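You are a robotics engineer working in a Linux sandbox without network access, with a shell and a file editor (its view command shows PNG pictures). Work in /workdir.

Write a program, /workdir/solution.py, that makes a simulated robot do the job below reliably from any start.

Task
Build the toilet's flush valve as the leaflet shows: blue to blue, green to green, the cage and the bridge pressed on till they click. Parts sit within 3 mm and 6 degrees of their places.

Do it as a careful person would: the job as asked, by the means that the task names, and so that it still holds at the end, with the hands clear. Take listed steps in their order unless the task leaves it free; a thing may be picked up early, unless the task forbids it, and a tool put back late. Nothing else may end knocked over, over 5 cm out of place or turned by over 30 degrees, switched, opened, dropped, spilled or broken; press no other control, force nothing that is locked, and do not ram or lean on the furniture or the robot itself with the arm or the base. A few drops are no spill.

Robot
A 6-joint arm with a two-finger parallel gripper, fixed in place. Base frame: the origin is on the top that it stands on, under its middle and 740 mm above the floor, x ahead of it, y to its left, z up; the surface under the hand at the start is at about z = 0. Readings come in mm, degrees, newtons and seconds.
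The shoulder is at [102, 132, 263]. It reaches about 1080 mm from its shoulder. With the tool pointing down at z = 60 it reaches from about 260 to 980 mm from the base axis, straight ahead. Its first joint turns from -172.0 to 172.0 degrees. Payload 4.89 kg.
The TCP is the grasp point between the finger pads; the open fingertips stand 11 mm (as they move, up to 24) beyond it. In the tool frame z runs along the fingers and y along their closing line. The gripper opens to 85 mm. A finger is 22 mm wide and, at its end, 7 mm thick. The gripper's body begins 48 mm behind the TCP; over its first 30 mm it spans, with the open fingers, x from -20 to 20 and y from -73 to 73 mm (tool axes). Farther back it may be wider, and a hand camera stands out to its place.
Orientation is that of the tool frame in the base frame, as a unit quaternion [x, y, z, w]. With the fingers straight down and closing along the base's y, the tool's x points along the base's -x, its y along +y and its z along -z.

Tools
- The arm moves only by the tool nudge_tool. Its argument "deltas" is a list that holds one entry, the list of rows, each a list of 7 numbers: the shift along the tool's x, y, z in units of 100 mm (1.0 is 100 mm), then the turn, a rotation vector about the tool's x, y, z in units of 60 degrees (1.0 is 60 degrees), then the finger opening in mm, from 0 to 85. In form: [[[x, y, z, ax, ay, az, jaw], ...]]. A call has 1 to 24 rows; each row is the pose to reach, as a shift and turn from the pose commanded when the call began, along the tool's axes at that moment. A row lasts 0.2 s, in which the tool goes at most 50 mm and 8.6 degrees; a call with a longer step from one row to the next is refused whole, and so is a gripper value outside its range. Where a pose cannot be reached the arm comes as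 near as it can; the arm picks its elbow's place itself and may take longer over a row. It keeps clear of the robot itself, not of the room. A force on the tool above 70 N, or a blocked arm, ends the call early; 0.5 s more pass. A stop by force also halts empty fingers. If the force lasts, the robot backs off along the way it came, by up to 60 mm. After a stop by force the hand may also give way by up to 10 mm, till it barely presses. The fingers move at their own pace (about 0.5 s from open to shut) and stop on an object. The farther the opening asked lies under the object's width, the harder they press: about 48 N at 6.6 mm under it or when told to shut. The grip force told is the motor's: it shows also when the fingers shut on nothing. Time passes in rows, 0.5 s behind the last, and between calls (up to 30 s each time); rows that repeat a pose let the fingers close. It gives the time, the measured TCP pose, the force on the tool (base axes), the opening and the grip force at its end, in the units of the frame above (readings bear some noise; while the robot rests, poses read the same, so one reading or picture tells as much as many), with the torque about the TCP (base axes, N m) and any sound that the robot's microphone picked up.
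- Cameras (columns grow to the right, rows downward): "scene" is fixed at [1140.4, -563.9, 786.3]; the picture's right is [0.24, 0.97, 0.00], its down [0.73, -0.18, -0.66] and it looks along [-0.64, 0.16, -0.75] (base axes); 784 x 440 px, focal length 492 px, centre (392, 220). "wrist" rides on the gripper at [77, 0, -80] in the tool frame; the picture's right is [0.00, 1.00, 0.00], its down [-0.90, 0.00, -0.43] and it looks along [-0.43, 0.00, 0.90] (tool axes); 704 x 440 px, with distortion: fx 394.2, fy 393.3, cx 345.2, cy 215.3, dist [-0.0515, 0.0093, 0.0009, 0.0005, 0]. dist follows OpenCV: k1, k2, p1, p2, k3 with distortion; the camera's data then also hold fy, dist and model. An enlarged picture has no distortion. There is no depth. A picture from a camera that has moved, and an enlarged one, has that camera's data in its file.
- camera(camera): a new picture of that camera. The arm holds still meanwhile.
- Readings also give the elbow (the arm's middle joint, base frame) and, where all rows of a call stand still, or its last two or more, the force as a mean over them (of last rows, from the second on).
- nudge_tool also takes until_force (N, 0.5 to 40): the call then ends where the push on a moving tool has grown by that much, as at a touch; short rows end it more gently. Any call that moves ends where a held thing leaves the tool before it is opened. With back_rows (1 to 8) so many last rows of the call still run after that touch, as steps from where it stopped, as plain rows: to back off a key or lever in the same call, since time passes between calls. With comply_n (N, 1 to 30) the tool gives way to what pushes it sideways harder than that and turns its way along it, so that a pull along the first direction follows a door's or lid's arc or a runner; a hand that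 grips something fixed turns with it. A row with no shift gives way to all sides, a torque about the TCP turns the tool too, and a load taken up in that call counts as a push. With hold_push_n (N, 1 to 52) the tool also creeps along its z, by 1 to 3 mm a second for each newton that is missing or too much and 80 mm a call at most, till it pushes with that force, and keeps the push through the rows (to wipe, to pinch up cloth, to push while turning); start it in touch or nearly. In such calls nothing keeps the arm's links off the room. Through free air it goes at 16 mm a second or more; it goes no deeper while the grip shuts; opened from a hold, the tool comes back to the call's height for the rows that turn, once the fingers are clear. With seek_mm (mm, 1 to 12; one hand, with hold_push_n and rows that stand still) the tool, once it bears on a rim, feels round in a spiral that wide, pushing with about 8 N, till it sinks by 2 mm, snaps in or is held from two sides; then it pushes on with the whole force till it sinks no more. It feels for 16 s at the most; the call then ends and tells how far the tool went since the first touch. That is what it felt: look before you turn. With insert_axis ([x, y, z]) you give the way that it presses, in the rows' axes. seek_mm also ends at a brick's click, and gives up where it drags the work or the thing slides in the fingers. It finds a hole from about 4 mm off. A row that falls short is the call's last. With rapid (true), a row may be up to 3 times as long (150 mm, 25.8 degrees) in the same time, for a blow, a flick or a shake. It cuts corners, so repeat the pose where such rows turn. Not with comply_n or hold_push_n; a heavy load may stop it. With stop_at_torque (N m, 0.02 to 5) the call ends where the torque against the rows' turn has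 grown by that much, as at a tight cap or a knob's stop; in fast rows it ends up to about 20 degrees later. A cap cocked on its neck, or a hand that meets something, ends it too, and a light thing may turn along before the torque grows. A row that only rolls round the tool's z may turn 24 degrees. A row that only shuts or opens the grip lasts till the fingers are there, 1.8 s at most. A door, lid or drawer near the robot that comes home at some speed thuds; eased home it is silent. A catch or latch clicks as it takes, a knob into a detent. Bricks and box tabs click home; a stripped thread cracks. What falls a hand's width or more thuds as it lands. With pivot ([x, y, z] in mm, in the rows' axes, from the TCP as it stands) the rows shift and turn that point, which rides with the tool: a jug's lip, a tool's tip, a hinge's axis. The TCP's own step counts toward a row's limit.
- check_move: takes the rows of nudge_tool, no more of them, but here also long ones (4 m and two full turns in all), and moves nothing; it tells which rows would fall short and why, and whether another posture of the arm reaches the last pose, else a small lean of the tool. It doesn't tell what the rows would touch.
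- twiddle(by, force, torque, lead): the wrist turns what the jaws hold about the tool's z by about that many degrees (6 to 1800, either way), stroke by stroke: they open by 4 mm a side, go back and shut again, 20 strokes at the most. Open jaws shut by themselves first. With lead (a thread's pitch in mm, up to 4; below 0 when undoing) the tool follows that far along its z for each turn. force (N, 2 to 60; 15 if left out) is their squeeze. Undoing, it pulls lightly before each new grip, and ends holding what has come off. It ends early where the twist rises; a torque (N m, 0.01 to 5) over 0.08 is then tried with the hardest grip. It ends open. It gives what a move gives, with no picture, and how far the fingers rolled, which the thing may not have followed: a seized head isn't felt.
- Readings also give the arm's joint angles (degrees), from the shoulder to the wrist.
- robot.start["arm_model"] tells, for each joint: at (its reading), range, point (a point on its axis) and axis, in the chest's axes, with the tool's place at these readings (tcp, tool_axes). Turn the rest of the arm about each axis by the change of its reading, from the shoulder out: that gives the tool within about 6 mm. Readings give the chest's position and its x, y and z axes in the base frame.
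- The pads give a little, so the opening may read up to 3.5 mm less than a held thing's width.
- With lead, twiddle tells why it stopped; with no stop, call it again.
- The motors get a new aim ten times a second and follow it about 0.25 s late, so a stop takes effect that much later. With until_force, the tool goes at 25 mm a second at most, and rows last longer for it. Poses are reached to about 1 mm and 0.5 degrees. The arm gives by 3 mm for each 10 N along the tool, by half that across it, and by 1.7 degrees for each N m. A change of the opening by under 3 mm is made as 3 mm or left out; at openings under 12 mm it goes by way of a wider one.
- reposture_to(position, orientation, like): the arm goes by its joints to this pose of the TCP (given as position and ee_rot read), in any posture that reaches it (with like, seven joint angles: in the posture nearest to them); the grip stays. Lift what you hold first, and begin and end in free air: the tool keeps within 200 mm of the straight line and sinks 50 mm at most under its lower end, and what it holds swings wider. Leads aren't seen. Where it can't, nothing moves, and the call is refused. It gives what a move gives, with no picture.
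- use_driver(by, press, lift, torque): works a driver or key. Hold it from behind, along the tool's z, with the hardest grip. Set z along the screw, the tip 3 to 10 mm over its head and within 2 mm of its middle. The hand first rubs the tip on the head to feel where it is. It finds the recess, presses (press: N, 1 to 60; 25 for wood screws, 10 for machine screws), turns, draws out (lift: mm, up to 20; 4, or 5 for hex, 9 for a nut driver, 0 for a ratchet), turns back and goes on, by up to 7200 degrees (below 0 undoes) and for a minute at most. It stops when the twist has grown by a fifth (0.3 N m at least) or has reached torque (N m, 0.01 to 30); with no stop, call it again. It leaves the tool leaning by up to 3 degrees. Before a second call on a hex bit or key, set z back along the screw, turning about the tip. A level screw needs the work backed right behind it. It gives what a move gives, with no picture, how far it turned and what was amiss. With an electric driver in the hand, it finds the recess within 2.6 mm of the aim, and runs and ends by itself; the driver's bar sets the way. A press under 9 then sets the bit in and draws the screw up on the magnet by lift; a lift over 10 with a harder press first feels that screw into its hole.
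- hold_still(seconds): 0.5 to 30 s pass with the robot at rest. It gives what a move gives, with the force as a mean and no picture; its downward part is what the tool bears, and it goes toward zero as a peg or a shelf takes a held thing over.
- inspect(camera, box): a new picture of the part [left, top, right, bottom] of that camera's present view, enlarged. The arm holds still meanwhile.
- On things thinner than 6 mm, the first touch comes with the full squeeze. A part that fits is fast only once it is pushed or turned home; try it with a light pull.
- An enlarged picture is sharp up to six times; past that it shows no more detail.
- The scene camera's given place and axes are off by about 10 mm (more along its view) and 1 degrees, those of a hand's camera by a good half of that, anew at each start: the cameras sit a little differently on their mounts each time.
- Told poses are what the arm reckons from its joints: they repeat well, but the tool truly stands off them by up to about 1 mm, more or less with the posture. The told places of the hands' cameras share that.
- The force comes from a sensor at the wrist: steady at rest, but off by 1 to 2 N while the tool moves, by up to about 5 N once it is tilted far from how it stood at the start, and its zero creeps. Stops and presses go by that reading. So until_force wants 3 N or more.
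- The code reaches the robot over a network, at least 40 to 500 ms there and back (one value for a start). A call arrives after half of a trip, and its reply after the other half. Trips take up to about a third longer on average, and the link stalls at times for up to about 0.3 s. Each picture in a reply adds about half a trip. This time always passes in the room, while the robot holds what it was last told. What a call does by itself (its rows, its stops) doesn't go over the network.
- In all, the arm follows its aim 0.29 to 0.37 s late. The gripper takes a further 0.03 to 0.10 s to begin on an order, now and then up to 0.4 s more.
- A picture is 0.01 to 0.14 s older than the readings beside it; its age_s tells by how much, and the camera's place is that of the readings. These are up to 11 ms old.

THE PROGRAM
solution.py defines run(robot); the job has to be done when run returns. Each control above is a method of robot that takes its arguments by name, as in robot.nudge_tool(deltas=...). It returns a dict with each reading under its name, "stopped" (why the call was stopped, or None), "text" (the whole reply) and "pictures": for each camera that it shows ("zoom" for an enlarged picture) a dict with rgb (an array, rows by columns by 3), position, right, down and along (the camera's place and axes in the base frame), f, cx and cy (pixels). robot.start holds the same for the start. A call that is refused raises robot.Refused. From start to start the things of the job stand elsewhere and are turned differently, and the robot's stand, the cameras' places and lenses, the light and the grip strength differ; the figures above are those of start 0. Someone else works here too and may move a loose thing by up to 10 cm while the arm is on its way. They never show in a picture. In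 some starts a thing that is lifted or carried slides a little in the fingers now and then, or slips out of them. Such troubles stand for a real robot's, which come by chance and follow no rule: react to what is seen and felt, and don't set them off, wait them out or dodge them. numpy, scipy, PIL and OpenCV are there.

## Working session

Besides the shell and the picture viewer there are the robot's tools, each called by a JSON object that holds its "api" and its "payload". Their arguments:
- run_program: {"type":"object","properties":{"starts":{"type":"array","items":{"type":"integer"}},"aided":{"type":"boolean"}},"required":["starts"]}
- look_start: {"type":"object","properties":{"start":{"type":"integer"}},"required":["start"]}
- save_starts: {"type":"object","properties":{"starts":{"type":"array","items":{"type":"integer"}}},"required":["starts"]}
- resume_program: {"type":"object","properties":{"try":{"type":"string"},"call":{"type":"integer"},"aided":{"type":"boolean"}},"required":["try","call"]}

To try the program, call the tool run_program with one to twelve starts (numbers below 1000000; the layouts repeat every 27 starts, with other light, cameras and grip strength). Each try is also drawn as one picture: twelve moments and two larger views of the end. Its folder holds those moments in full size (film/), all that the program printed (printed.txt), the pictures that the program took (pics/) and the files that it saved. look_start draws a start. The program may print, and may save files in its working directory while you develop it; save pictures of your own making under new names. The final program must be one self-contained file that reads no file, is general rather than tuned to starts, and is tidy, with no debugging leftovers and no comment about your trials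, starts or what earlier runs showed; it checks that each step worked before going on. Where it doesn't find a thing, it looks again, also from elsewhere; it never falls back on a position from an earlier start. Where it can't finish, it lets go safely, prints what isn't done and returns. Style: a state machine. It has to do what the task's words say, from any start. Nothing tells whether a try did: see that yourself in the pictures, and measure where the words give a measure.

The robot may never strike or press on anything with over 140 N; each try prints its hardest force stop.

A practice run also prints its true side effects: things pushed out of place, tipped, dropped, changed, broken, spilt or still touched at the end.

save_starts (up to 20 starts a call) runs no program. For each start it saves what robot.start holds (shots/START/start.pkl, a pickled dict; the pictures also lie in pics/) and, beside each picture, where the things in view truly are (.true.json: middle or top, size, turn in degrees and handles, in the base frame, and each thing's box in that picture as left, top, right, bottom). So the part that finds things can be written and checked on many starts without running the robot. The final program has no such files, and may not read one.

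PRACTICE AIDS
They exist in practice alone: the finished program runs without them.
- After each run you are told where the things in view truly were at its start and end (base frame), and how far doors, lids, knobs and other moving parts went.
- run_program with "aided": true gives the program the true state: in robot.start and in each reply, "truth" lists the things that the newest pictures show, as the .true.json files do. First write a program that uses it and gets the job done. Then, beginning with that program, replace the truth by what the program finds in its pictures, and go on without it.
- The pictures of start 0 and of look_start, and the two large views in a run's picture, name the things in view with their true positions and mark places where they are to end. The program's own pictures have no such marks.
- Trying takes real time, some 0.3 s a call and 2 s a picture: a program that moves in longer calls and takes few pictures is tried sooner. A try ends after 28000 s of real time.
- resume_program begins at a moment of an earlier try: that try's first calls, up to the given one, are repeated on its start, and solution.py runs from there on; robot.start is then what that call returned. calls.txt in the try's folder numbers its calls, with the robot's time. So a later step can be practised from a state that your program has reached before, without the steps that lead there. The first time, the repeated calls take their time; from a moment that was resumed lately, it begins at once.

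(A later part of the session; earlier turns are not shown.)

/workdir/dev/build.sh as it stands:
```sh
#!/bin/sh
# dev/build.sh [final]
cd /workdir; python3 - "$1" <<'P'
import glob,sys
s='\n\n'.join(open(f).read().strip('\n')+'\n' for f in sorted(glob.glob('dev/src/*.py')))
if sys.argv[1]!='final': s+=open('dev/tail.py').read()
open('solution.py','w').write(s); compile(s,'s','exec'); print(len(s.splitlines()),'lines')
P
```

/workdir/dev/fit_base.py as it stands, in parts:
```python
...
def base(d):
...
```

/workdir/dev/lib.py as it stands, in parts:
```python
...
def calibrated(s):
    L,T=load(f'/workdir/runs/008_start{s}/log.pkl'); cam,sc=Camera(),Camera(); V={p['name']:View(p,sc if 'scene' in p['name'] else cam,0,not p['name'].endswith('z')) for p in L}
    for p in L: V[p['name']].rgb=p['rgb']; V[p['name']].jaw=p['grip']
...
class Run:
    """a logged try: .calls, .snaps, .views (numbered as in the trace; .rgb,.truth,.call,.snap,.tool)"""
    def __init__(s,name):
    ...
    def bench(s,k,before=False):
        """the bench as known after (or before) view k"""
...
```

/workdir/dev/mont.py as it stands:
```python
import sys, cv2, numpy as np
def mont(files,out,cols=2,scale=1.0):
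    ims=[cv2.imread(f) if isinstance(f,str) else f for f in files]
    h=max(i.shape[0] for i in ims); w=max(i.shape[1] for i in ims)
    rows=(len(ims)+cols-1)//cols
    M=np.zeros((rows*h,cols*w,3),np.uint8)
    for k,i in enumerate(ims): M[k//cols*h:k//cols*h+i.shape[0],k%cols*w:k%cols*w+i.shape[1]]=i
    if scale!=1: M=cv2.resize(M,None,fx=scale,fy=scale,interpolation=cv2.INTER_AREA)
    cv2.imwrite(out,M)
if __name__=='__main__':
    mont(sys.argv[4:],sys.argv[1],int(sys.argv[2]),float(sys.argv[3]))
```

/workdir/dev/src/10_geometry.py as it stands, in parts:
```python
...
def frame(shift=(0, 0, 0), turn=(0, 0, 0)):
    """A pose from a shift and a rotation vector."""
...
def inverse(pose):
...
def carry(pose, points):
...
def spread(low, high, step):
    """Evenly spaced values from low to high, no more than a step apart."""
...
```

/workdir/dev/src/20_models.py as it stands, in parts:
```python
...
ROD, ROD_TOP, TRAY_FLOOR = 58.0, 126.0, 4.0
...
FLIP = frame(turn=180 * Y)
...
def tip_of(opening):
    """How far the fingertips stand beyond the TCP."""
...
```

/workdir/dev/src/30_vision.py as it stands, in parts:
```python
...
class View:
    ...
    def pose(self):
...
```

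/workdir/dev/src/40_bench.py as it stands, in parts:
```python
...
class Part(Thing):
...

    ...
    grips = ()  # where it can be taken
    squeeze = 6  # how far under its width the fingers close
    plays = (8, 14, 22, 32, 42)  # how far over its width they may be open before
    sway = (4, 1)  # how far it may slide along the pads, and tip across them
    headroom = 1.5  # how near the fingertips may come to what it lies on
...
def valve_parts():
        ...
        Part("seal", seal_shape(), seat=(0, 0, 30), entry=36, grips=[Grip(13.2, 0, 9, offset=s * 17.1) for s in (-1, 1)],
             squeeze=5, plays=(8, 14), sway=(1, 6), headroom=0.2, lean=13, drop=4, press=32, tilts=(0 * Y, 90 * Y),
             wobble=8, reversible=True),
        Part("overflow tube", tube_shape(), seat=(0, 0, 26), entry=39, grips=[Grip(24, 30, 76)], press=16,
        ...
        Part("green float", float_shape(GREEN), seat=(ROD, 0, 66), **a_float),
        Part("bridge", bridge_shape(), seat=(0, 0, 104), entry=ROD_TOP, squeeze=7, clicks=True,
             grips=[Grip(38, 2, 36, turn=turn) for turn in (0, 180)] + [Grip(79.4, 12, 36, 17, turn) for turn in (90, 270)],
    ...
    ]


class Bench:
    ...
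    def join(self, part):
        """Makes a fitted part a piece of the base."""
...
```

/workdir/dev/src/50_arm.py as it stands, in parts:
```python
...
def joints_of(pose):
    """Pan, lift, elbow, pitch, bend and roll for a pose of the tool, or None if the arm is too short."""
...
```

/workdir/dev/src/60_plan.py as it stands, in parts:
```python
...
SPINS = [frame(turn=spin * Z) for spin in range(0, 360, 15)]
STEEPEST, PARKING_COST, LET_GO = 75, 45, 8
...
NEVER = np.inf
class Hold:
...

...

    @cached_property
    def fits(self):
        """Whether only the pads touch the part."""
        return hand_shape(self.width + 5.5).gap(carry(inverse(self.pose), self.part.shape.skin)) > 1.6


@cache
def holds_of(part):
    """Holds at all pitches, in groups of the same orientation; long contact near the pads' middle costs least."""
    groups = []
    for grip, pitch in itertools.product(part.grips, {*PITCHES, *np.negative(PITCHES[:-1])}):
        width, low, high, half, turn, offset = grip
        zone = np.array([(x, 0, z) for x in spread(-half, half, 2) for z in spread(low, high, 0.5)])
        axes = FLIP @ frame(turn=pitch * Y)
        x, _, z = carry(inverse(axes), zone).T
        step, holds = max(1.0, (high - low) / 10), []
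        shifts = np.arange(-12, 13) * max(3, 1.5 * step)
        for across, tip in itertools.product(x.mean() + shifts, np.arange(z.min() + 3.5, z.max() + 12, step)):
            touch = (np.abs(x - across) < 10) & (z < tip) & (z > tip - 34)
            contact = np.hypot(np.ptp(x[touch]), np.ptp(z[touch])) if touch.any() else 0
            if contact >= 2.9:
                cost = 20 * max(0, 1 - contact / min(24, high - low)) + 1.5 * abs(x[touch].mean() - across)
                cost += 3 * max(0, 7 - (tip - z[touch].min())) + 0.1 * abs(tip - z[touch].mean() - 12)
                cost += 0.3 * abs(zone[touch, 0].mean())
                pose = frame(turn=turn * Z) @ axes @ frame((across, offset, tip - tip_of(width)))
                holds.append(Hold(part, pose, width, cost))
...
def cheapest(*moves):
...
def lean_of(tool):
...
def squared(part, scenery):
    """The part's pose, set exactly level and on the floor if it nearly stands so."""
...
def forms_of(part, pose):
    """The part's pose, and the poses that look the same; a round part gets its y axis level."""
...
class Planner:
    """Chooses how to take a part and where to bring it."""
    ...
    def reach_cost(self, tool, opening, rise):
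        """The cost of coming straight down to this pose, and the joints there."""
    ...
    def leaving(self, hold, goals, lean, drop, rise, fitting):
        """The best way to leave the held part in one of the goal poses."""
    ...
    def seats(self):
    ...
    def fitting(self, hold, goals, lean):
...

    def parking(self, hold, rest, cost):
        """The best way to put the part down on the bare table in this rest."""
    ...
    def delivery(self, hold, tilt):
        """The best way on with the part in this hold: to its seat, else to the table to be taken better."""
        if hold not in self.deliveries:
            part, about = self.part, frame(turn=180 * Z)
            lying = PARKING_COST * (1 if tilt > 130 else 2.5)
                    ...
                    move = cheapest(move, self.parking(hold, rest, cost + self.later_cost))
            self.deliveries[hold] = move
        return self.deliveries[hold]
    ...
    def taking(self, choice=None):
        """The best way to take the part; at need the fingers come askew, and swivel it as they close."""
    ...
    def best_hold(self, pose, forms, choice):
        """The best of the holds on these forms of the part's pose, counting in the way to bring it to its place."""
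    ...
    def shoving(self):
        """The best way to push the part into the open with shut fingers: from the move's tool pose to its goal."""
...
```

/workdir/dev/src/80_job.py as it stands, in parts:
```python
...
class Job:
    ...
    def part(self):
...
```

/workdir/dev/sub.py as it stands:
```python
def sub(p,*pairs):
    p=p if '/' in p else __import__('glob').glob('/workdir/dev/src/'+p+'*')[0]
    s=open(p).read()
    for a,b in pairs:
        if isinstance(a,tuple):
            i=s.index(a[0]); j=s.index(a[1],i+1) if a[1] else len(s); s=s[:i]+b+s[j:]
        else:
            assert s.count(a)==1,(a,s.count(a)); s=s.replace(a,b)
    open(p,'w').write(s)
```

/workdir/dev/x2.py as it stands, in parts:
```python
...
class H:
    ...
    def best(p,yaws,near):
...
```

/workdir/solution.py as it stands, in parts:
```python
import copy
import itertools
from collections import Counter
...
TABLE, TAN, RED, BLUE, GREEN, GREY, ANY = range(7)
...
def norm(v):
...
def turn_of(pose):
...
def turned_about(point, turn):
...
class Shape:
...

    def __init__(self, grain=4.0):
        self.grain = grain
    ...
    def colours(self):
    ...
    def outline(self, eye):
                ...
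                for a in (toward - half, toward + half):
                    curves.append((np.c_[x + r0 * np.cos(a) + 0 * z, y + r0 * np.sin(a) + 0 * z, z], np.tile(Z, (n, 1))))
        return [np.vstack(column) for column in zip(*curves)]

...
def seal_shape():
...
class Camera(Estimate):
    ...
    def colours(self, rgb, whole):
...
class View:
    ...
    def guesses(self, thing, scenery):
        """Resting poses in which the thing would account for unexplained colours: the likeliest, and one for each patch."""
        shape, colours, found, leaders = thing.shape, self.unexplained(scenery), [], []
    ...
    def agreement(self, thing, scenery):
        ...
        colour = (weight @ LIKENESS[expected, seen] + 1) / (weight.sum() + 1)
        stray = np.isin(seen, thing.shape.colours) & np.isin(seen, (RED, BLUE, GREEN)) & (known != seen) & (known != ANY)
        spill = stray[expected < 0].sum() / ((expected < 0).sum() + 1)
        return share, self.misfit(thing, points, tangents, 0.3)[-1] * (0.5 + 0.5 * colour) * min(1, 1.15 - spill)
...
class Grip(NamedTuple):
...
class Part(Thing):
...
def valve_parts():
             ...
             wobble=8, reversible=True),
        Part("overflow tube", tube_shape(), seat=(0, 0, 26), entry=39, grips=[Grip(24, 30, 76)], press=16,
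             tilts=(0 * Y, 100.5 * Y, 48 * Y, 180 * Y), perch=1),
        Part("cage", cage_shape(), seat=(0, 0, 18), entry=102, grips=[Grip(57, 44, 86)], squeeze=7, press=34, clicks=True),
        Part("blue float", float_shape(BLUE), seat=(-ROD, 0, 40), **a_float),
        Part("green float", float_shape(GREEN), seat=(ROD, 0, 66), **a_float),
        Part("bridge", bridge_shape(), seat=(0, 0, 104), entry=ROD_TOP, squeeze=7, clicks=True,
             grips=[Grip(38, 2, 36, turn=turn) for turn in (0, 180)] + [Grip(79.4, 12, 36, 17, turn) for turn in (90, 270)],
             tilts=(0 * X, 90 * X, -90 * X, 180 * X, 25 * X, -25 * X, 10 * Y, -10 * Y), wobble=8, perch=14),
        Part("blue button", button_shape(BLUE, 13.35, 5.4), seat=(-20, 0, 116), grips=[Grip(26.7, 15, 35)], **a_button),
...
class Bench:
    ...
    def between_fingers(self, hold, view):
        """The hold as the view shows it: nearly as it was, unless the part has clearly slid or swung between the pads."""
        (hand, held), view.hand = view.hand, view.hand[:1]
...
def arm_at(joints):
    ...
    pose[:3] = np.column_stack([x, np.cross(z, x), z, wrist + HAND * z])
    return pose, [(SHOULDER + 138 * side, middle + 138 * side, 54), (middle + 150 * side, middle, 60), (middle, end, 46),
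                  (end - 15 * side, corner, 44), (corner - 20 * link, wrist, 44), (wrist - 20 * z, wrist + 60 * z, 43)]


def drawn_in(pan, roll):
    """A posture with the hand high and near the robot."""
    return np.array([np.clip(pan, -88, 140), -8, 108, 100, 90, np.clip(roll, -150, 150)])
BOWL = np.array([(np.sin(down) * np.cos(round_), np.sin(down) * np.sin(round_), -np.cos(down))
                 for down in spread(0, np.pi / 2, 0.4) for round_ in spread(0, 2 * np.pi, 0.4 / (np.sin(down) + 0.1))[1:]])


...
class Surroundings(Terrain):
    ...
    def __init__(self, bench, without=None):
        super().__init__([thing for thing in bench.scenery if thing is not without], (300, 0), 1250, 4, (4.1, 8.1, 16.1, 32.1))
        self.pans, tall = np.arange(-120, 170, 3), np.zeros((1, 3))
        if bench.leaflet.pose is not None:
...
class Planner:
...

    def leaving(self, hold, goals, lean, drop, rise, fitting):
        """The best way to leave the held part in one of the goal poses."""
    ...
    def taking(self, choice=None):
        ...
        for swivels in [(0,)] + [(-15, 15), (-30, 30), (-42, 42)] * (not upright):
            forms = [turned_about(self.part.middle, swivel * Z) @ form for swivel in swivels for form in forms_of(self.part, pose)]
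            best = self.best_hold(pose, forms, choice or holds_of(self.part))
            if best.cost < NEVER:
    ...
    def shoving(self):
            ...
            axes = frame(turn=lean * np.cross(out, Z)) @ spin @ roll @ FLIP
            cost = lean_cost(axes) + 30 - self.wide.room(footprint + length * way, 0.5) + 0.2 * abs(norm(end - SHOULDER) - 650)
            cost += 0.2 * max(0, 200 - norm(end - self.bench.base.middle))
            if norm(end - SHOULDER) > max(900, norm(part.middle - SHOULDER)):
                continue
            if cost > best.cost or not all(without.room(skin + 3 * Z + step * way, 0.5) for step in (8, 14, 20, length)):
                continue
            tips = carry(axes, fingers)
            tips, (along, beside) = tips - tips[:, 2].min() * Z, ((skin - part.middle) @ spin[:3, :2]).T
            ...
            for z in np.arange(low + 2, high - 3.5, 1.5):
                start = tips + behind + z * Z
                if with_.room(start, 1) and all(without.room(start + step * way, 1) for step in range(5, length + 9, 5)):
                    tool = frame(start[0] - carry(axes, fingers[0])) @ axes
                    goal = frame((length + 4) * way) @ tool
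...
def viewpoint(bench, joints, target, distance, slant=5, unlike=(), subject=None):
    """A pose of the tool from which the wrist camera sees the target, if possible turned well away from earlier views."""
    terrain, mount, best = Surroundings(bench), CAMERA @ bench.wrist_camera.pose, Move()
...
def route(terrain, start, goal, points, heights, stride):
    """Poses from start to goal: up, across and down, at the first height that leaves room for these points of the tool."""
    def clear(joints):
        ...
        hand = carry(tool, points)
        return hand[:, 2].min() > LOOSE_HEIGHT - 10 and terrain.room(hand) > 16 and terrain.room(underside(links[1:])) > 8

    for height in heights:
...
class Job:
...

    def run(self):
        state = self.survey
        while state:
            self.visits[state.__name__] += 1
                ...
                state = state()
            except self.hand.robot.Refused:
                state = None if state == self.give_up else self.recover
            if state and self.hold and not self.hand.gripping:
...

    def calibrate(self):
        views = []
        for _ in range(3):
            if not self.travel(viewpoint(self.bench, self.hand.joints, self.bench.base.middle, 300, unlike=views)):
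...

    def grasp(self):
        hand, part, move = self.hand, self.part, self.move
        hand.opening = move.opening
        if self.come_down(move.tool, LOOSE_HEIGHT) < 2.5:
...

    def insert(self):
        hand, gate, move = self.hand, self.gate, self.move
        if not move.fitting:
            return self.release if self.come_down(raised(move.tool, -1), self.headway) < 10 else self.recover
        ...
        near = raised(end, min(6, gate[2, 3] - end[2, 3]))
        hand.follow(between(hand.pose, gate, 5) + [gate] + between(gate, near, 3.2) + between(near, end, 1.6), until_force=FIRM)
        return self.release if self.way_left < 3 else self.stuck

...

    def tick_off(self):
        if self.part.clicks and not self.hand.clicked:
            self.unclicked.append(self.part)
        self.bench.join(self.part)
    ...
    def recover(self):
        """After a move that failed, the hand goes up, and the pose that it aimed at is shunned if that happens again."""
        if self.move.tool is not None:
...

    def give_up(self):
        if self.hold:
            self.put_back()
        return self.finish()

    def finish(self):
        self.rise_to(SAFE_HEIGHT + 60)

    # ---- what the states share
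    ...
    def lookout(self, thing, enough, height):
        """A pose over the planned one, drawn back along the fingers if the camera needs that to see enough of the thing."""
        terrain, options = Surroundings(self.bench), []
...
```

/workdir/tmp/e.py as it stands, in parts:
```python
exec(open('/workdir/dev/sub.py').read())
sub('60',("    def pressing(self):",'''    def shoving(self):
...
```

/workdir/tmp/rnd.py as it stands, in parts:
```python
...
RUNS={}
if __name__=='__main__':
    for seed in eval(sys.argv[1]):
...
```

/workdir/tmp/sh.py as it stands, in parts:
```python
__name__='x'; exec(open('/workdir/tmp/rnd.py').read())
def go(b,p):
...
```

```bash
cd /workdir; cat > tmp/h148b.py <<'P'
exec(open('/workdir/dev/lib.py').read())
R=Run('022_start148')
for k in (42,50):
    b=R.bench(k); p=b.parts[0]; P=Planner(b,p,np.array([-40,0,100,100,90,0.]))
    print('view',k,'axis',p.pose[:3,2],'mid',p.middle,'later',P.later_cost,'spots',np.round(P.free_spots)[:,:2].tolist())
    for g in holds_of(p):
        m=P.best_hold(squared(p,P.others),forms_of(p,squared(p,P.others)),[g])
        if m.cost<NEVER:
            d=P.delivery(m.hold,90); print('  pitch %.0f'%(lean_of(g[0].pose)*np.sign(g[0].pose[0,2])),'cost %.0f'%m.cost,'lean %.0f'%lean_of(m.tool),'hold %.0f'%m.hold.cost,'deliv %.0f'%d.cost,d.fitting,'%.0f'%lean_of(d.tool), 'joints',np.round(joints_of(m.tool)))
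P
python3 tmp/h148b.py
```

```text
view 42 axis [-1.   -0.01 -0.  ] mid [ 487.19 -221.29   14.58] later 7.656196418428003 spots [[338.0, -481.0], [488.0, -218.0], [232.0, -528.0], [523.0, -463.0]]
  pitch -135 cost 175 lean 45 hold 2 deliv 146 False 45 joints [-32.  45.  95. 100. 112. -24.]
  pitch 120 cost 184 lean 30 hold 0 deliv 151 False 30 joints [-35.  37. 107. 120. 107. 148.]
  pitch -150 cost 217 lean 60 hold 17 deliv 163 False 60 joints [-30.  54.  82.  80. 116. -16.]
  pitch 105 cost 165 lean 15 hold 1 deliv 140 False 15 joints [-39.  31. 118. 138.  99. 142.]
  pitch 90 cost 150 lean 0 hold 1 deliv 130 False 0 joints [-44.  29. 129. 158.  90. 135.]
  pitch 80 cost 164 lean 18 hold 5 deliv 132 False 10 joints [-42.  33. 139. 189.  94. 136.]
  pitch 70 cost 160 lean 25 hold 11 deliv 112 True 70 joints [-48.  37. 145. 206.  85. 131.]
  pitch -70 cost 129 lean 25 hold 11 deliv 78 True 70 joints [-48.  37. 145. 206.  85. -49.]
  pitch -80 cost 169 lean 18 hold 5 deliv 137 False 10 joints [-42.  33. 139. 189.  94. -44.]
  pitch -90 cost 148 lean 0 hold 1 deliv 131 False 0 joints [-44.  30. 129. 158.  90. -45.]
  pitch -120 cost 163 lean 30 hold 0 deliv 141 False 30 joints [-35.  37. 107. 120. 107. -32.]
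  pitch -105 cost 153 lean 15 hold 0 deliv 136 False 15 joints [-39.  32. 118. 139.  99. -38.]
  pitch 135 cost 217 lean 45 hold 7 deliv 165 False 45 joints [-32.  45.  96. 100. 112. 156.]
view 50 axis [-0.86  0.5  -0.02] mid [ 488.3  -217.63   13.1 ] later 7.656196418428003 spots [[338.0, -481.0], [488.0, -218.0], [232.0, -528.0], [523.0, -463.0]]
  pitch -135 cost 177 lean 44 hold 7 deliv 145 False 45 joints [-40.  45.  92.  95.  96.  -7.]
  pitch 120 cost 224 lean 32 hold 29 deliv 149 False 30 joints [-46.  38. 104. 110.  85. 159.]
  pitch -150 cost 228 lean 59 hold 29 deliv 155 False 60 joints [-39.  55.  78.  74.  97.  -5.]
  pitch 105 cost 177 lean 14 hold 1 deliv 140 False 15 joints [-42.  31. 118. 136.  93. 169.]
  pitch 90 cost 158 lean 1 hold 1 deliv 130 False 0 joints [-44.  29. 130. 160.  90. 167.]
  pitch 80 cost 164 lean 11 hold 1 deliv 132 False 10 joints [-45.  30. 137. 178.  87. 166.]
  pitch -58 cost 158 lean 36 hold 34 deliv 67 True 58 joints [-60.  44. 149. 218.  62. -19.]
  pitch 70 cost 153 lean 21 hold 17 deliv 102 True 70 joints [-47.  35. 144. 200.  84. 164.]
  pitch -70 cost 116 lean 21 hold 17 deliv 68 True 70 joints [-47.  35. 144. 200.  84. -16.]
  pitch 58 cost 185 lean 36 hold 34 deliv 96 True 58 joints [-60.  44. 149. 218.  62. 161.]
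  pitch -80 cost 161 lean 11 hold 0 deliv 137 False 10 joints [-45.  30. 137. 178.  87. -14.]
  pitch -90 cost 149 lean 1 hold 1 deliv 131 False 0 joints [-44.  29. 130. 161.  90. -13.]
  pitch -120 cost 165 lean 29 hold 1 deliv 141 False 30 joints [-41.  37. 106. 115.  95.  -9.]
  pitch -105 cost 156 lean 14 hold 0 deliv 136 False 15 joints [-42.  32. 118. 137.  93. -11.]
  pitch 135 cost 238 lean 46 hold 25 deliv 164 False 45 joints [-44.  45.  92.  92.  89. 160.]
```

```bash
cd /workdir; python3 tmp/rnd.py "range(0,80)" > tmp/rnd_before.txt 2>&1; python3 - <<'P'
exec(open('/workdir/dev/sub.py').read())
sub('40',('''    squeeze = 6  # how far under its width the fingers close
''','''    squeeze = 6  # how far under its width the fingers close
    bite = 6  # how far the pads must reach over it for a safe hold
'''),('''squeeze=5, plays=(8, 14), sway=(1, 6), headroom=0.2, lean=13, drop=4, press=32, tilts=(0 * Y, 90 * Y),
             wobble=8, reversible=True),''','''squeeze=5, bite=3, plays=(8, 14), sway=(1, 6), headroom=0.2, lean=13, drop=4, press=32,
             tilts=(0 * Y, 90 * Y), wobble=8, reversible=True),'''))
sub('60',('''                cost += 3 * max(0, 7 - (tip - z[touch].min())) + 0.1 * abs(tip - z[touch].mean() - 12)
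                cost += 0.3 * abs(zone[touch, 0].mean())
''','''                depths = tip - z[touch]
                cost += 3 * max(0, 7 - depths.max()) + 16 * max(0, part.bite - depths.max())
                cost += 0.1 * abs(depths.mean() - 12) + 0.3 * abs(zone[touch, 0].mean())
'''),
(('    def parking(self, hold, rest, cost):','    @cached_property\n    def later_cost'),'''    @cached_property
    def berths(self):
        """Groups of poses in which the part can be put down on the bare table: (lying, surcharge, poses)."""
        about, (upright, lying), groups = frame(turn=180 * Z), self.part.rests[:2], []
        for rest in [upright] * self.part.stands + [lying, about @ lying @ about]:
            centred = frame(-carry(rest, self.part.shape.middle) * (1, 1, 0)) @ rest
            goals = [frame(spot) @ spin @ centred for spot in self.free_spots for spin in SPINS[::2]]
            if rest is upright:
                groups += [(False, 0, goals)]
            else:
                groups += [(True, 0, [goal for goal in goals if self.handy(goal)]), (True, 25, goals)]
        return groups

    def handy(self, goal):
        """Whether the arm can freely take the part again as it lies so, with the hand leaning toward its top."""
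        x, y, _ = top = goal[:3, 2]
        tool = frame(carry(goal, self.part.shape.middle) + 15 * Z, 32 * np.cross(Z, top))
        return self.reach_cost(tool @ frame(turn=np.degrees(np.arctan2(y, x)) * Z) @ FLIP, 50, 60)[0] < 6

'''),
(('            part, about = self.part, frame(turn=180 * Z)','            self.deliveries[hold] = move'),'''            move = self.fitting(hold, self.seats(), self.part.lean)
            for lying, cost, goals in self.berths if move.cost > PARKING_COST + 15 else ():
                cost += PARKING_COST * (2.5 if lying and tilt < 130 else 1) + self.later_cost
                if move.cost > cost + 15:
                    parking = self.leaving(hold, goals, 91, 2, 70, False)
                    parking.cost += cost
                    move = cheapest(move, parking)
'''))
P
cat dev/sub.py; grep -n "def berths" -A62 dev/src/60_plan.py
```

```text
Still running in the background as job /tmp/bash_jobs.1000/46d1cd1c7e88 (pid 8900).
```

```bash
cd /workdir; cat /tmp/bash_jobs.1000/46d1cd1c7e88/stdout /tmp/bash_jobs.1000/46d1cd1c7e88/stderr; (OMP_NUM_THREADS=1 python3 tmp/rnd.py "range(0,40)" > tmp/rnd_a.txt 2>&1 & OMP_NUM_THREADS=1 python3 tmp/rnd.py "range(40,80)" > tmp/rnd_b.txt 2>&1; wait); cat tmp/rnd_a.txt tmp/rnd_b.txt > tmp/rnd_after.txt; python3 - <<'P'
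A=open('/workdir/tmp/rnd_before.txt').read().splitlines(); B=open('/workdir/tmp/rnd_after.txt').read().splitlines()
for a,b in zip(A,B):
    if a.split('cost')[-1]!=b.split('cost')[-1]: print(a,' => ',' '.join(b.split()[6:]))
print(len(A),len(B))
P
```

```text
def sub(p,*pairs):
    p=p if '/' in p else __import__('glob').glob('/workdir/dev/src/'+p+'*')[0]
    s=open(p).read()
    for a,b in pairs:
        if isinstance(a,tuple):
            i=s.index(a[0]); j=s.index(a[1],i+1) if a[1] else len(s); s=s[:i]+b+s[j:]
        else:
            assert s.count(a)==1,(a,s.count(a)); s=s.replace(a,b)
    open(p,'w').write(s)
167:    def berths(self):
168-        """Groups of poses in which the part can be put down on the bare table: (lying, surcharge, poses)."""
169-        about, (upright, lying), groups = frame(turn=180 * Z), self.part.rests[:2], []
170-        for rest in [upright] * self.part.stands + [lying, about @ lying @ about]:
171-            centred = frame(-carry(rest, self.part.shape.middle) * (1, 1, 0)) @ rest
172-            goals = [frame(spot) @ spin @ centred for spot in self.free_spots for spin in SPINS[::2]]
173-            if rest is upright:
174-                groups += [(False, 0, goals)]
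175-            else:
176-                groups += [(True, 0, [goal for goal in goals if self.handy(goal)]), (True, 25, goals)]
177-        return groups
178-
179-    def handy(self, goal):
180-        """Whether the arm can freely take the part again as it lies so, with the hand leaning toward its top."""
181-        x, y, _ = top = goal[:3, 2]
182-        tool = frame(carry(goal, self.part.shape.middle) + 15 * Z, 32 * np.cross(Z, top))
183-        return self.reach_cost(tool @ frame(turn=np.degrees(np.arctan2(y, x)) * Z) @ FLIP, 50, 60)[0] < 6
184-
185-    @cached_property
186-    def later_cost(self):
187-        """What a part that is put down will cost beyond the usual: an awkward seat, and the times it was put down before."""
188-        return np.clip(self.pressing().cost - 10, 0, 100) + 20 * self.parked
189-
190-    @cached_property
191-    def free_spots(self):
192-        """Places near the valve where the table is seen to be bare and the arm has its full freedom."""
193-        disc = np.array([carry(spin, r * X) for spin in SPINS for r in np.linspace(15, self.part.shape.radius + 20, 4)])
194-        spots, chosen = [], []
195-        for pan, reach in itertools.product(range(-96, 121, 3), range(380, 780, 25)):
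196-            spot = carry(frame(SHOULDER * X, pan * Z), reach * X)
197-            spots.append((norm(spot - self.bench.base.middle) + abs(norm(spot) - 580) + 10 * max(0, -75 - pan), spot))
198-        for _, spot in sorted(spots, key=first):
199-            if len(chosen) < 4 and all(norm(spot - other) > 100 for other in chosen):
200-                if self.wide.room(spot + disc + Z, 0.5) > 8 and self.bench.bare(spot + disc):
201-                    chosen.append(spot)
202-        return chosen
203-
204-    def delivery(self, hold, tilt):
205-        """The best way on with the part in this hold: to its seat, else to the table to be taken better."""
206-        if hold not in self.deliveries:
207-            move = self.fitting(hold, self.seats(), self.part.lean)
208-            for lying, cost, goals in self.berths if move.cost > PARKING_COST + 15 else ():
209-                cost += PARKING_COST * (2.5 if lying and tilt < 130 else 1) + self.later_cost
210-                if move.cost > cost + 15:
211-                    parking = self.leaving(hold, goals, 91, 2, 70, False)
212-                    parking.cost += cost
213-                    move = cheapest(move, parking)
214-            self.deliveries[hold] = move
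215-        return self.deliveries[hold]
216-
217-    def amended(self, move, hold, tilt):
218-        """The same delivery with the hold and the valve as they are now; another one if that no longer works."""
219-        if move.fitting:
220-            seat = min(self.seats(), key=lambda seat: norm(turn_of(inverse(seat) @ move.goal)))
221-            same = self.fitting(hold, [seat], self.part.lean + 10)
222-        else:
223-            same = self.leaving(hold, [move.goal], 100, 6, 70, False)
224-        return same if same.cost < NEVER else self.delivery(hold, tilt)
225-
226-    def taking(self, choice=None):
227-        """The best way to take the part; at need the fingers come askew, and swivel it as they close."""
228-        pose = squared(self.part, self.others)
229-        upright = not self.part.shape.boxes and abs(pose[2, 2]) > 0.9
7 16 green_button home r850 tilt90 6s cost 161 0>0L  =>  3s cost 162 0>0L
14 1 blue_button home r943 tilt90 6s cost 165 18>80  =>  3s cost 174 18>80
15 16 green_button home r881 tilt90 1s cost 195 18>10L  =>  1s cost 278 18>10L
22 11 blue_button near r569 tilt90 5s cost 156 21>15L  =>  3s cost 159 15>15L
26 13 cage near r526 tilt90 20s cost 198 45>45L  =>  16s cost 210 67>24
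33 13 overflow_tube home r434 tilt100 5s cost 268 45>58  =>  2s cost 276 18>11L
37 1 bridge near r548 tilt90 2s cost 132 45>45  =>  3s cost 134 45>45
39 16 green_button home r769 tilt90 6s cost 123 32>58  =>  2s cost 137 32>58
46 7 blue_button near r463 tilt180 8s cost 125 30>60L  =>  9s cost 147 60>30L
55 16 green_button home r751 tilt90 11s cost 126 20>70  =>  5s cost 134 20>70
63 6 green_button home r719 tilt90 2s cost 191 21>15L  =>  2s cost 256 21>15L
65 2 overflow_tube home r345 tilt100 2s cost 138 56>45  =>  1s cost 162 57>45
79 1 green_button near r574 tilt180 4s cost 133 45>45L  =>  3s cost 146 45>45L
80 80
```

```bash
cd /workdir; cat > tmp/chain.py <<'P'
import os,sys
src=open('/workdir/tmp/rnd.py').read().split("if __name__")[0]
lib=open('/workdir/dev/lib.py').read()
if os.environ.get('OLD'): lib=lib.replace('/workdir/dev/src/','/workdir/keep/'+os.environ['OLD']+'/')
exec(lib); exec(src.split('\n',1)[1])
def depth(h):
    g=h.part.grips[0]; q=carry(inverse(h.pose),[(0,0,z) for z in spread(g.low,g.high,.5)]); d=tip_of(g.width)-q[:,2]; t=(abs(q[:,0])<10)&(d>0)
    return d[t].max() if t.any() else -1
for seed in eval(sys.argv[1]):
    s,b,p,near=scenario(seed); J=np.array([-50,0,100,100,90,0.]); out=[]
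    for n in range(4):
        P=Planner(b,p,J,(),n); m=P.taking()
        if m.tool is None: out.append('none'); break
        d=P.deliveries.get(m.hold); out.append(f"{m.cost:.0f}[{lean_of(m.tool):.0f}>{lean_of(d.tool):.0f}{'' if d.fitting else 'P' if d.goal[2,2]>.5 else 'L'} d{depth(m.hold):.1f}]")
        if d.fitting: break
        p.pose=d.goal; J=joints_of(d.tool)
    print(seed,s,p.name.replace(' ','_'),*out,flush=True)
P
S="[7,15,22,26,33,46,63,79,14,39,55]"; (OLD=src021 OMP_NUM_THREADS=1 python3 tmp/chain.py "$S" > tmp/c_old.txt 2>&1 & OMP_NUM_THREADS=1 python3 tmp/chain.py "$S" > tmp/c_new.txt 2>&1; wait); cat tmp/c_old.txt; echo; cat tmp/c_new.txt
```

```text
7 16 green_button 161[0>0L d7.5] 148[0>0L d7.5] 168[0>0L d7.5] 188[0>0L d7.5]
15 16 green_button 195[18>10L d0.8] 123[58>32 d5.5]
22 11 blue_button 156[21>15L d5.5] 109[20>70 d7.5]
26 13 cage 198[45>45L d16.1] 163[0>0L d11.9] 137[43>58 d7.8]
33 13 overflow_tube 268[45>58 d2.8]
46 7 blue_button 125[30>60L d9.5] 112[10>80 d7.5]
63 6 green_button 191[21>15L d1.9] 112[20>70 d5.5]
79 1 green_button 133[45>45L d7.5] 110[20>70 d5.5]
14 1 blue_button 165[18>80 d3.5]
39 16 green_button 123[32>58 d3.5]
55 16 green_button 126[20>70 d5.5]

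7 16 green_button 162[0>0L d7.5] 126[20>70 d5.5]
15 16 green_button 278[18>10L d0.8] 124[58>32 d9.5]
22 11 blue_button 159[15>15L d7.5] 109[20>70 d7.5]
26 13 cage 210[67>24 d11.9]
33 13 overflow_tube 276[18>11L d8.1] 107[43>58 d11.9]
46 7 blue_button 147[60>30L d7.5] 116[32>58 d7.5]
63 6 green_button 256[21>15L d1.9] 119[20>70 d5.5]
79 1 green_button 146[45>45L d7.5] 120[58>32 d9.5]
14 1 blue_button 174[18>80 d5.5]
39 16 green_button 137[32>58 d5.5]
55 16 green_button 134[20>70 d5.5]
```

```bash
cd /workdir; python3 - <<'P'
exec(open('/workdir/dev/sub.py').read())
sub('60',('''            contact = np.hypot(np.ptp(x[touch]), np.ptp(z[touch])) if touch.any() else 0
            if contact >= 2.9:
''','''            depths = tip - z[touch]
            contact = np.hypot(np.ptp(x[touch]), np.ptp(depths)) if touch.any() else 0
            if contact >= 2.9 and depths.max() > part.bite - 3:
'''),('''                depths = tip - z[touch]
                cost += 3''','''                cost += 3'''))
sub('40',('entry=ROD_TOP, squeeze=7, clicks=True,','entry=ROD_TOP, squeeze=7, bite=4, clicks=True,'))
P
cat >> tmp/chain.py <<'P'
    if out[-1]=='none':
        m=P.shoving(); print('   shove',m.cost,None if m.tool is None else (m.goal-m.tool)[:3,3])
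P
OMP_NUM_THREADS=1 python3 tmp/chain.py "[15,63]"
```

```text
15 16 green_button none
   shove 81.82401088488152 [-33.77  19.5    0.  ]
63 6 green_button 272[45>45L d3.5] 120[20>70 d5.5]
```

```bash
cd /workdir; sh dev/build.sh final; python3 - <<'P'
import ast,re,collections
s=open('/workdir/solution.py').read(); t=ast.parse(s)
words=collections.Counter(re.findall(r'[A-Za-z_]\w*',re.sub(r'""".*?"""|#.*','',s)))
defs=set()
for n in ast.walk(t):
    if isinstance(n,(ast.FunctionDef,ast.ClassDef)): defs.add(n.name)
    if isinstance(n,ast.Name) and isinstance(n.ctx,ast.Store): defs.add(n.id)
    if isinstance(n,ast.Attribute) and isinstance(n.ctx,ast.Store): defs.add(n.attr)
    if isinstance(n,ast.arg): defs.add(n.arg)
print('once:',[d for d in defs if words[d]<2])
for f in ast.walk(t):
    if isinstance(f,ast.FunctionDef):
        st={n.id for n in ast.walk(f) if isinstance(n,ast.Name) and isinstance(n.ctx,ast.Store)}|{a.arg for a in f.args.args}
        ld={n.id for n in ast.walk(f) if isinstance(n,ast.Name) and isinstance(n.ctx,ast.Load)}
        u=st-ld-{'_','self'}
        if u: print(f.name,u)
        for i,a in enumerate(f.args.args[len(f.args.args)-len(f.args.defaults):]): pass
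print([ (f.name) for f in ast.walk(t) if isinstance(f,ast.FunctionDef) and not ast.get_docstring(f) and f.end_lineno-f.lineno>7 and f.name!='__init__'])
L=s.splitlines(); print(len(L),sum(len(l)>120 for l in L),max(map(len,L)))
for i,l in enumerate(L):
    if len(l)>120: print(i+1,len(l),l.strip()[:70])
P
grep -n "whole" dev/src/*.py; grep -n "cameras\b" dev/src/30*.py | head
```

```text
1898 lines
once: []
floor {'point'}
['base_shape', 'colours', 'run', 'grasp']
1898 22 131
156 121 curves.append((np.c_[x + r0 * np.cos(a) + 0 * z, y + r0 * np.sin(a) + 
531 124 """Resting poses in which the thing would account for unexplained colo
567 121 stray = np.isin(seen, thing.shape.colours) & np.isin(seen, (RED, BLUE,
715 121 Part("seal", seal_shape(), seat=(0, 0, 30), entry=36, grips=[Grip(13.2
720 123 Part("cage", cage_shape(), seat=(0, 0, 18), entry=102, grips=[Grip(57,
724 124 grips=[Grip(38, 2, 36, turn=turn) for turn in (0, 180)] + [Grip(79.4, 
817 122 """The hold as the view shows it: nearly as it was, unless the part ha
969 121 return pose, [(SHOULDER + 138 * side, middle + 138 * side, 54), (middl
979 123 for down in spread(0, np.pi / 2, 0.4) for round_ in spread(0, 2 * np.p
1034 127 super().__init__([thing for thing in bench.scenery if thing is not wit
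1181 125 if any(norm(tool[:3, 3] - other[:3, 3]) < 40 and norm(turn_of(inverse(
1234 125 """What a part that is put down will cost beyond the usual: an awkward
1278 131 forms = [turned_about(self.part.middle, swivel * Z) @ form for swivel 
1333 127 cost = lean_cost(axes) + 30 - self.wide.room(footprint + length * way,
1337 121 if cost > best.cost or not all(without.room(skin + 3 * Z + step * way,
1345 121 if with_.room(start, 1) and all(without.room(start + step * way, 1) fo
1367 122 """A pose of the tool from which the wrist camera sees the target, if 
1415 123 """Poses from start to goal: up, across and down, at the first height 
1419 122 return hand[:, 2].min() > LOOSE_HEIGHT - 10 and terrain.room(hand) > 1
1692 128 hand.follow(between(hand.pose, gate, 5) + [gate] + between(gate, near,
1780 121 """After a move that failed, the hand goes up, and the pose that it ai
1850 124 """A pose over the planned one, drawn back along the fingers if the ca
dev/src/30_vision.py:46:    def colours(self, rgb, whole):
dev/src/30_vision.py:50:        if whole and top.mean() > 0.1:
dev/src/30_vision.py:60:    def __init__(self, picture, camera, number, whole=True):
dev/src/30_vision.py:66:        self.colours = camera.colours(picture["rgb"], whole)
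dev/src/50_arm.py:111:    """The map of the whole bench, and the room that the shoulder has as the arm pans away from the base."""
284:def adjust(things, views, scenery, tolerances, cameras=(), fixed=()):
285:    """Shifts the things, and the cameras if given, until their outlines lie on the edges in all views."""
288:        view.slip.doubt = np.repeat((0.3, 0.05), 3) * (1 if cameras or view is not views[-1] else 0.2)
289:    loose = [*things, *cameras, *(view.slip for view in views)]
301:                movers = [view.slip] + [view.camera] * (view.camera in cameras)
```

```bash
cd /workdir; python3 - <<'P'
exec(open('/workdir/dev/sub.py').read())
sub('10',('import copy\n','''"""Builds the dual flush valve: seal, overflow tube, cage, floats, bridge and buttons, in the leaflet's order.

Things are found by fitting models of them to the colours and edges in the pictures. For each part a planner chooses a
hold that suits both where it lies and where it goes, or else a way to put it down and take it anew. The state machine
Job, at the end of the file, carries that out and checks every step by sight and feel.

Lengths are in mm, angles in degrees and forces in N. A pose is a 4 x 4 matrix.
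"""
import copy
'''),
('''                    curves.append((np.c_[x + r0 * np.cos(a) + 0 * z, y + r0 * np.sin(a) + 0 * z, z], np.tile(Z, (n, 1))))
''','''                    foot = (x + r0 * np.cos(a), y + r0 * np.sin(a), 0)
                    curves.append((foot + np.outer(z, Z), np.tile(Z, (n, 1))))
'''))
sub('30',('''    def colours(self, rgb, whole):
''','''    def colours(self, rgb):
        """Sorts the pixels into the bench's colours; the table's top tells the tint of the light."""
'''),('if whole and top.mean()','if top.mean()'),('number, whole=True):','number):'),('camera.colours(picture["rgb"], whole)','camera.colours(picture["rgb"])'),
('"""Resting poses in which the thing would account for unexplained colours: the likeliest, and one for each patch."""','"""Resting poses in which the thing would account for unexplained colours: the likeliest, and one a patch."""'),
('''        stray = np.isin(seen, thing.shape.colours) & np.isin(seen, (RED, BLUE, GREEN)) & (known != seen) & (known != ANY)
''','''        vivid = [hue for hue in thing.shape.colours if hue in (RED, BLUE, GREEN)]
        stray = np.isin(seen, vivid) & (known != seen) & (known != ANY)
'''))
sub('40',(('        Part("seal"','        Part("overflow tube"'),'''        Part("seal", seal_shape(), seat=(0, 0, 30), entry=36, squeeze=5, bite=3, plays=(8, 14), sway=(1, 6),
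             grips=[Grip(13.2, 0, 9, offset=side * 17.1) for side in (-1, 1)], headroom=0.2, lean=13, drop=4, press=32,
             tilts=(0 * Y, 90 * Y), wobble=8, reversible=True),
'''),('grips=[Grip(57, 44, 86)], squeeze=7, press=34, clicks=True),','grips=[Grip(57, 44, 86)], squeeze=7, press=34,\n             clicks=True),'),
('''             grips=[Grip(38, 2, 36, turn=turn) for turn in (0, 180)] + [Grip(79.4, 12, 36, 17, turn) for turn in (90, 270)],
''','''             grips=[Grip(38, 2, 36), Grip(38, 2, 36, turn=180), Grip(79.4, 12, 36, 17, 90), Grip(79.4, 12, 36, 17, 270)],
'''),
('"""The hold as the view shows it: nearly as it was, unless the part has clearly slid or swung between the pads."""','"""The hold as the view shows it: nearly as it was, unless the part has clearly slid or swung in the pads."""'))
sub('40',('''             grips=[Grip(38, 2, 36), Grip(38, 2, 36, turn=180), Grip(79.4, 12, 36, 17, 90), Grip(79.4, 12, 36, 17, 270)],
''','''             grips=[Grip(38, 2, 36, 0, 0), Grip(38, 2, 36, 0, 180),
                    Grip(79.4, 12, 36, 17, 90), Grip(79.4, 12, 36, 17, 270)],
'''))
sub('50',(('    return pose, [(SHOULDER + 138','def drawn_in'),'''    return pose, [(SHOULDER + 138 * side, middle + 138 * side, 54), (middle + 150 * side, middle, 60),
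                  (middle, end, 46), (end - 15 * side, corner, 44), (corner - 20 * link, wrist, 44),
                  (wrist - 20 * z, wrist + 60 * z, 43)]


'''),
('''                 for down in spread(0, np.pi / 2, 0.4) for round_ in spread(0, 2 * np.pi, 0.4 / (np.sin(down) + 0.1))[1:]])
''','''                 for down in spread(0, np.pi / 2, 0.4)
                 for round_ in spread(0, 2 * np.pi, 0.4 / (np.sin(down) + 0.1))[1:]])
'''),
('''        super().__init__([thing for thing in bench.scenery if thing is not without], (300, 0), 1250, 4, (4.1, 8.1, 16.1, 32.1))
''','''        things = [thing for thing in bench.scenery if thing is not without]
        super().__init__(things, (300, 0), 1250, 4, (4.1, 8.1, 16.1, 32.1))
'''))
sub('60',(('        if any(norm(tool[:3, 3] - other[:3, 3]) < 40','    def leaving'),'''        ways = [inverse(other) @ tool for other in self.barred]
        barred = any(norm(way[:3, 3]) < 40 and norm(turn_of(way)) < 25 for way in ways)
        return 60 * barred + stance_cost(self.wide, joints, opening), joints

'''),
('"""What a part that is put down will cost beyond the usual: an awkward seat, and the times it was put down before."""','"""What putting the part down costs beyond the usual: an awkward seat, and each time it was put down before."""'),
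('''            forms = [turned_about(self.part.middle, swivel * Z) @ form for swivel in swivels for form in forms_of(self.part, pose)]
''','''            turns = [turned_about(self.part.middle, swivel * Z) for swivel in swivels]
            forms = [turn @ form for turn in turns for form in forms_of(self.part, pose)]
'''),
('''            cost = lean_cost(axes) + 30 - self.wide.room(footprint + length * way, 0.5) + 0.2 * abs(norm(end - SHOULDER) - 650)
            cost += 0.2 * max(0, 200 - norm(end - self.bench.base.middle))
            if norm(end - SHOULDER) > max(900, norm(part.middle - SHOULDER)):
                continue
            if cost > best.cost or not all(without.room(skin + 3 * Z + step * way, 0.5) for step in (8, 14, 20, length)):
                continue
''','''            cost = lean_cost(axes) + 30 - self.wide.room(footprint + length * way, 0.5)
            cost += 0.2 * abs(norm(end - SHOULDER) - 650) + 0.2 * max(0, 200 - norm(end - self.bench.base.middle))
            if cost > best.cost or norm(end - SHOULDER) > max(900, norm(part.middle - SHOULDER)):
                continue
            if not all(without.room(skin + 3 * Z + step * way, 0.5) for step in (8, 14, 20, length)):
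                continue
'''),
('''                start = tips + behind + z * Z
                if with_.room(start, 1) and all(without.room(start + step * way, 1) for step in range(5, length + 9, 5)):
''','''                start, steps = tips + behind + z * Z, range(5, length + 9, 5)
                if with_.room(start, 1) and all(without.room(start + step * way, 1) for step in steps):
'''),
('"""A pose of the tool from which the wrist camera sees the target, if possible turned well away from earlier views."""','"""A pose of the tool from which the wrist camera sees the target, if possible turned away from earlier views."""'),
('"""Poses from start to goal: up, across and down, at the first height that leaves room for these points of the tool."""','"""Poses from start to goal: up, across and down, at the first height with room for these points of the tool."""'),
('''        return hand[:, 2].min() > LOOSE_HEIGHT - 10 and terrain.room(hand) > 16 and terrain.room(underside(links[1:])) > 8
''','''        high = hand[:, 2].min() > LOOSE_HEIGHT - 10
        return high and terrain.room(hand) > 16 and terrain.room(underside(links[1:])) > 8
'''))
sub('80',('''        hand.follow(between(hand.pose, gate, 5) + [gate] + between(gate, near, 3.2) + between(near, end, 1.6), until_force=FIRM)
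''','''        way = between(hand.pose, gate, 5) + [gate] + between(gate, near, 3.2) + between(near, end, 1.6)
        hand.follow(way, until_force=FIRM)
'''),
('"""After a move that failed, the hand goes up, and the pose that it aimed at is shunned if that happens again."""','"""After a move that failed the hand goes up; the pose that it aimed at is shunned if that happens again."""'),
('"""A pose over the planned one, drawn back along the fingers if the camera needs that to see enough of the thing."""','"""A pose over the planned one, drawn back along the fingers if that shows the camera enough of the thing."""'),
('''    def run(self):
        state''','''    def run(self):
        """Goes from state to state. One that comes up too often ends the job; one that breaks off is recovered from."""
        state'''),
('''            except self.hand.robot.Refused:
                state = None''','''            except Exception as error:
                print(f"The step {state.__name__} broke off: {error}")
                state = None'''),
('''    def calibrate(self):
        views = []''','''    def calibrate(self):
        """Looks at the base from three sides, to learn how the wrist camera sits."""
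        views = []'''),
('''    def grasp(self):
''','''    def grasp(self):
        """Closes the fingers on the part, and lifts it if they hold something of its width."""
'''),
('''    def insert(self):
''','''    def insert(self):
        """Lowers the part to its place, and stops where it meets something."""
'''),
('''    def tick_off(self):
''','''    def tick_off(self):
        """The part is fitted; on to the next."""
'''),
('''    def give_up(self):
''','''    def give_up(self):
        """Sets down what the hand holds, and ends."""
'''),
('''    def finish(self):
''','''    def finish(self):
        """Takes the hand clear of the valve."""
'''))
P
sed -i "s/V={p\['name'\]:View(p,sc if 'scene' in p\['name'\] else cam,0,not p\['name'\].endswith('z'))/V={p['name']:View(p,sc if 'scene' in p['name'] else cam,0)/" dev/lib.py
sh dev/build.sh final; awk 'length>120{print FILENAME": "FNR" "length}' solution.py; grep -n "def give_up" -B12 -A14 solution.py; sed -n '/^class Job/,/# ---- states/p' solution.py
```

```text
1925 lines
1800-        self.leads = [place * (1, 1, 0)]
1801-        self.let_go(None, min(85, self.hold.width + LET_GO))
1802-        return self.decide
1803-
1804-    def recover(self):
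1805-        """After a move that failed the hand goes up; the pose that it aimed at is shunned if that happens again."""
1806-        if self.move.tool is not None:
1807-            self.failures.append(self.move.tool)
1808-        if not self.rise_to(SAFE_HEIGHT) or self.visits["recover"] % 4 == 0:
1809-            self.hand.unfold()
1810-        return self.decide
1811-
1812:    def give_up(self):
1813-        """Sets down what the hand holds, and ends."""
1814-        if self.hold:
1815-            self.put_back()
1816-        return self.finish()
1817-
1818-    def finish(self):
1819-        """Takes the hand clear of the valve."""
1820-        self.rise_to(SAFE_HEIGHT + 60)
1821-
1822-    # ---- what the states share
1823-
1824-    @property
1825-    def part(self):
1826-        return self.bench.parts[0]
class Job:
    """A state machine: each state is a method that returns the next state, or None at the end."""

    def __init__(self, robot):
        self.hand, self.bench, self.visits = Hand(robot), Bench(), Counter()
        self.grasping, self.move = Move(), Move()  # the last grasp, and the grasp or delivery under way
        self.hold, self.tilt = None, 0  # how the part is held, and how it lay before
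        self.on_valve, self.felt_home, self.unseen = False, False, 0  # what is known of the part once it is let go
        self.failures, self.leads, self.unclicked = [], [], []

    def run(self):
        """Goes from state to state. One that comes up too often ends the job; one that breaks off is recovered from."""
        state = self.survey
        while state:
            self.visits[state.__name__] += 1
            if self.visits[state.__name__] > VISITS.get(state.__name__, 8):
                state = self.give_up
            try:
                state = state()
            except Exception as error:
                print(f"The step {state.__name__} broke off: {error}")
                state = None if state == self.give_up else self.recover
            if state and self.hold and not self.hand.gripping:
                state = self.slipped
        undone = [f"the {part.name} is not fitted" for part in self.bench.parts]
        undone += [f"the {part.name} did not click" for part in self.unclicked]
        print("Not done: " + "; ".join(undone) if undone else "The valve is built.")

    # ---- states
```

```bash
cd /workdir; sh dev/build.sh; OMP_NUM_THREADS=1 python3 tmp/stock.py 021_start27 022_start121 2>&1 | tail -8; OMP_NUM_THREADS=1 python3 tmp/chain.py "[15,46,1,2]"
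```

```text
1989 lines
021_start27 [] 0.79 0.71 0.66 0.7 0.74 0.61 0.58 0.65 14s
022_start121 [] 0.77 0.65 0.61 0.66 0.7 0.66 0.65 0.58 12s
15 16 green_button none
   shove 81.82401088488152 [-33.77  19.5    0.  ]
46 7 blue_button 147[60>30L d7.5] 116[32>58 d7.5]
1 6 overflow_tube 112[45>58 d11.9]
2 13 cage 67[32>32 d20.3]
```

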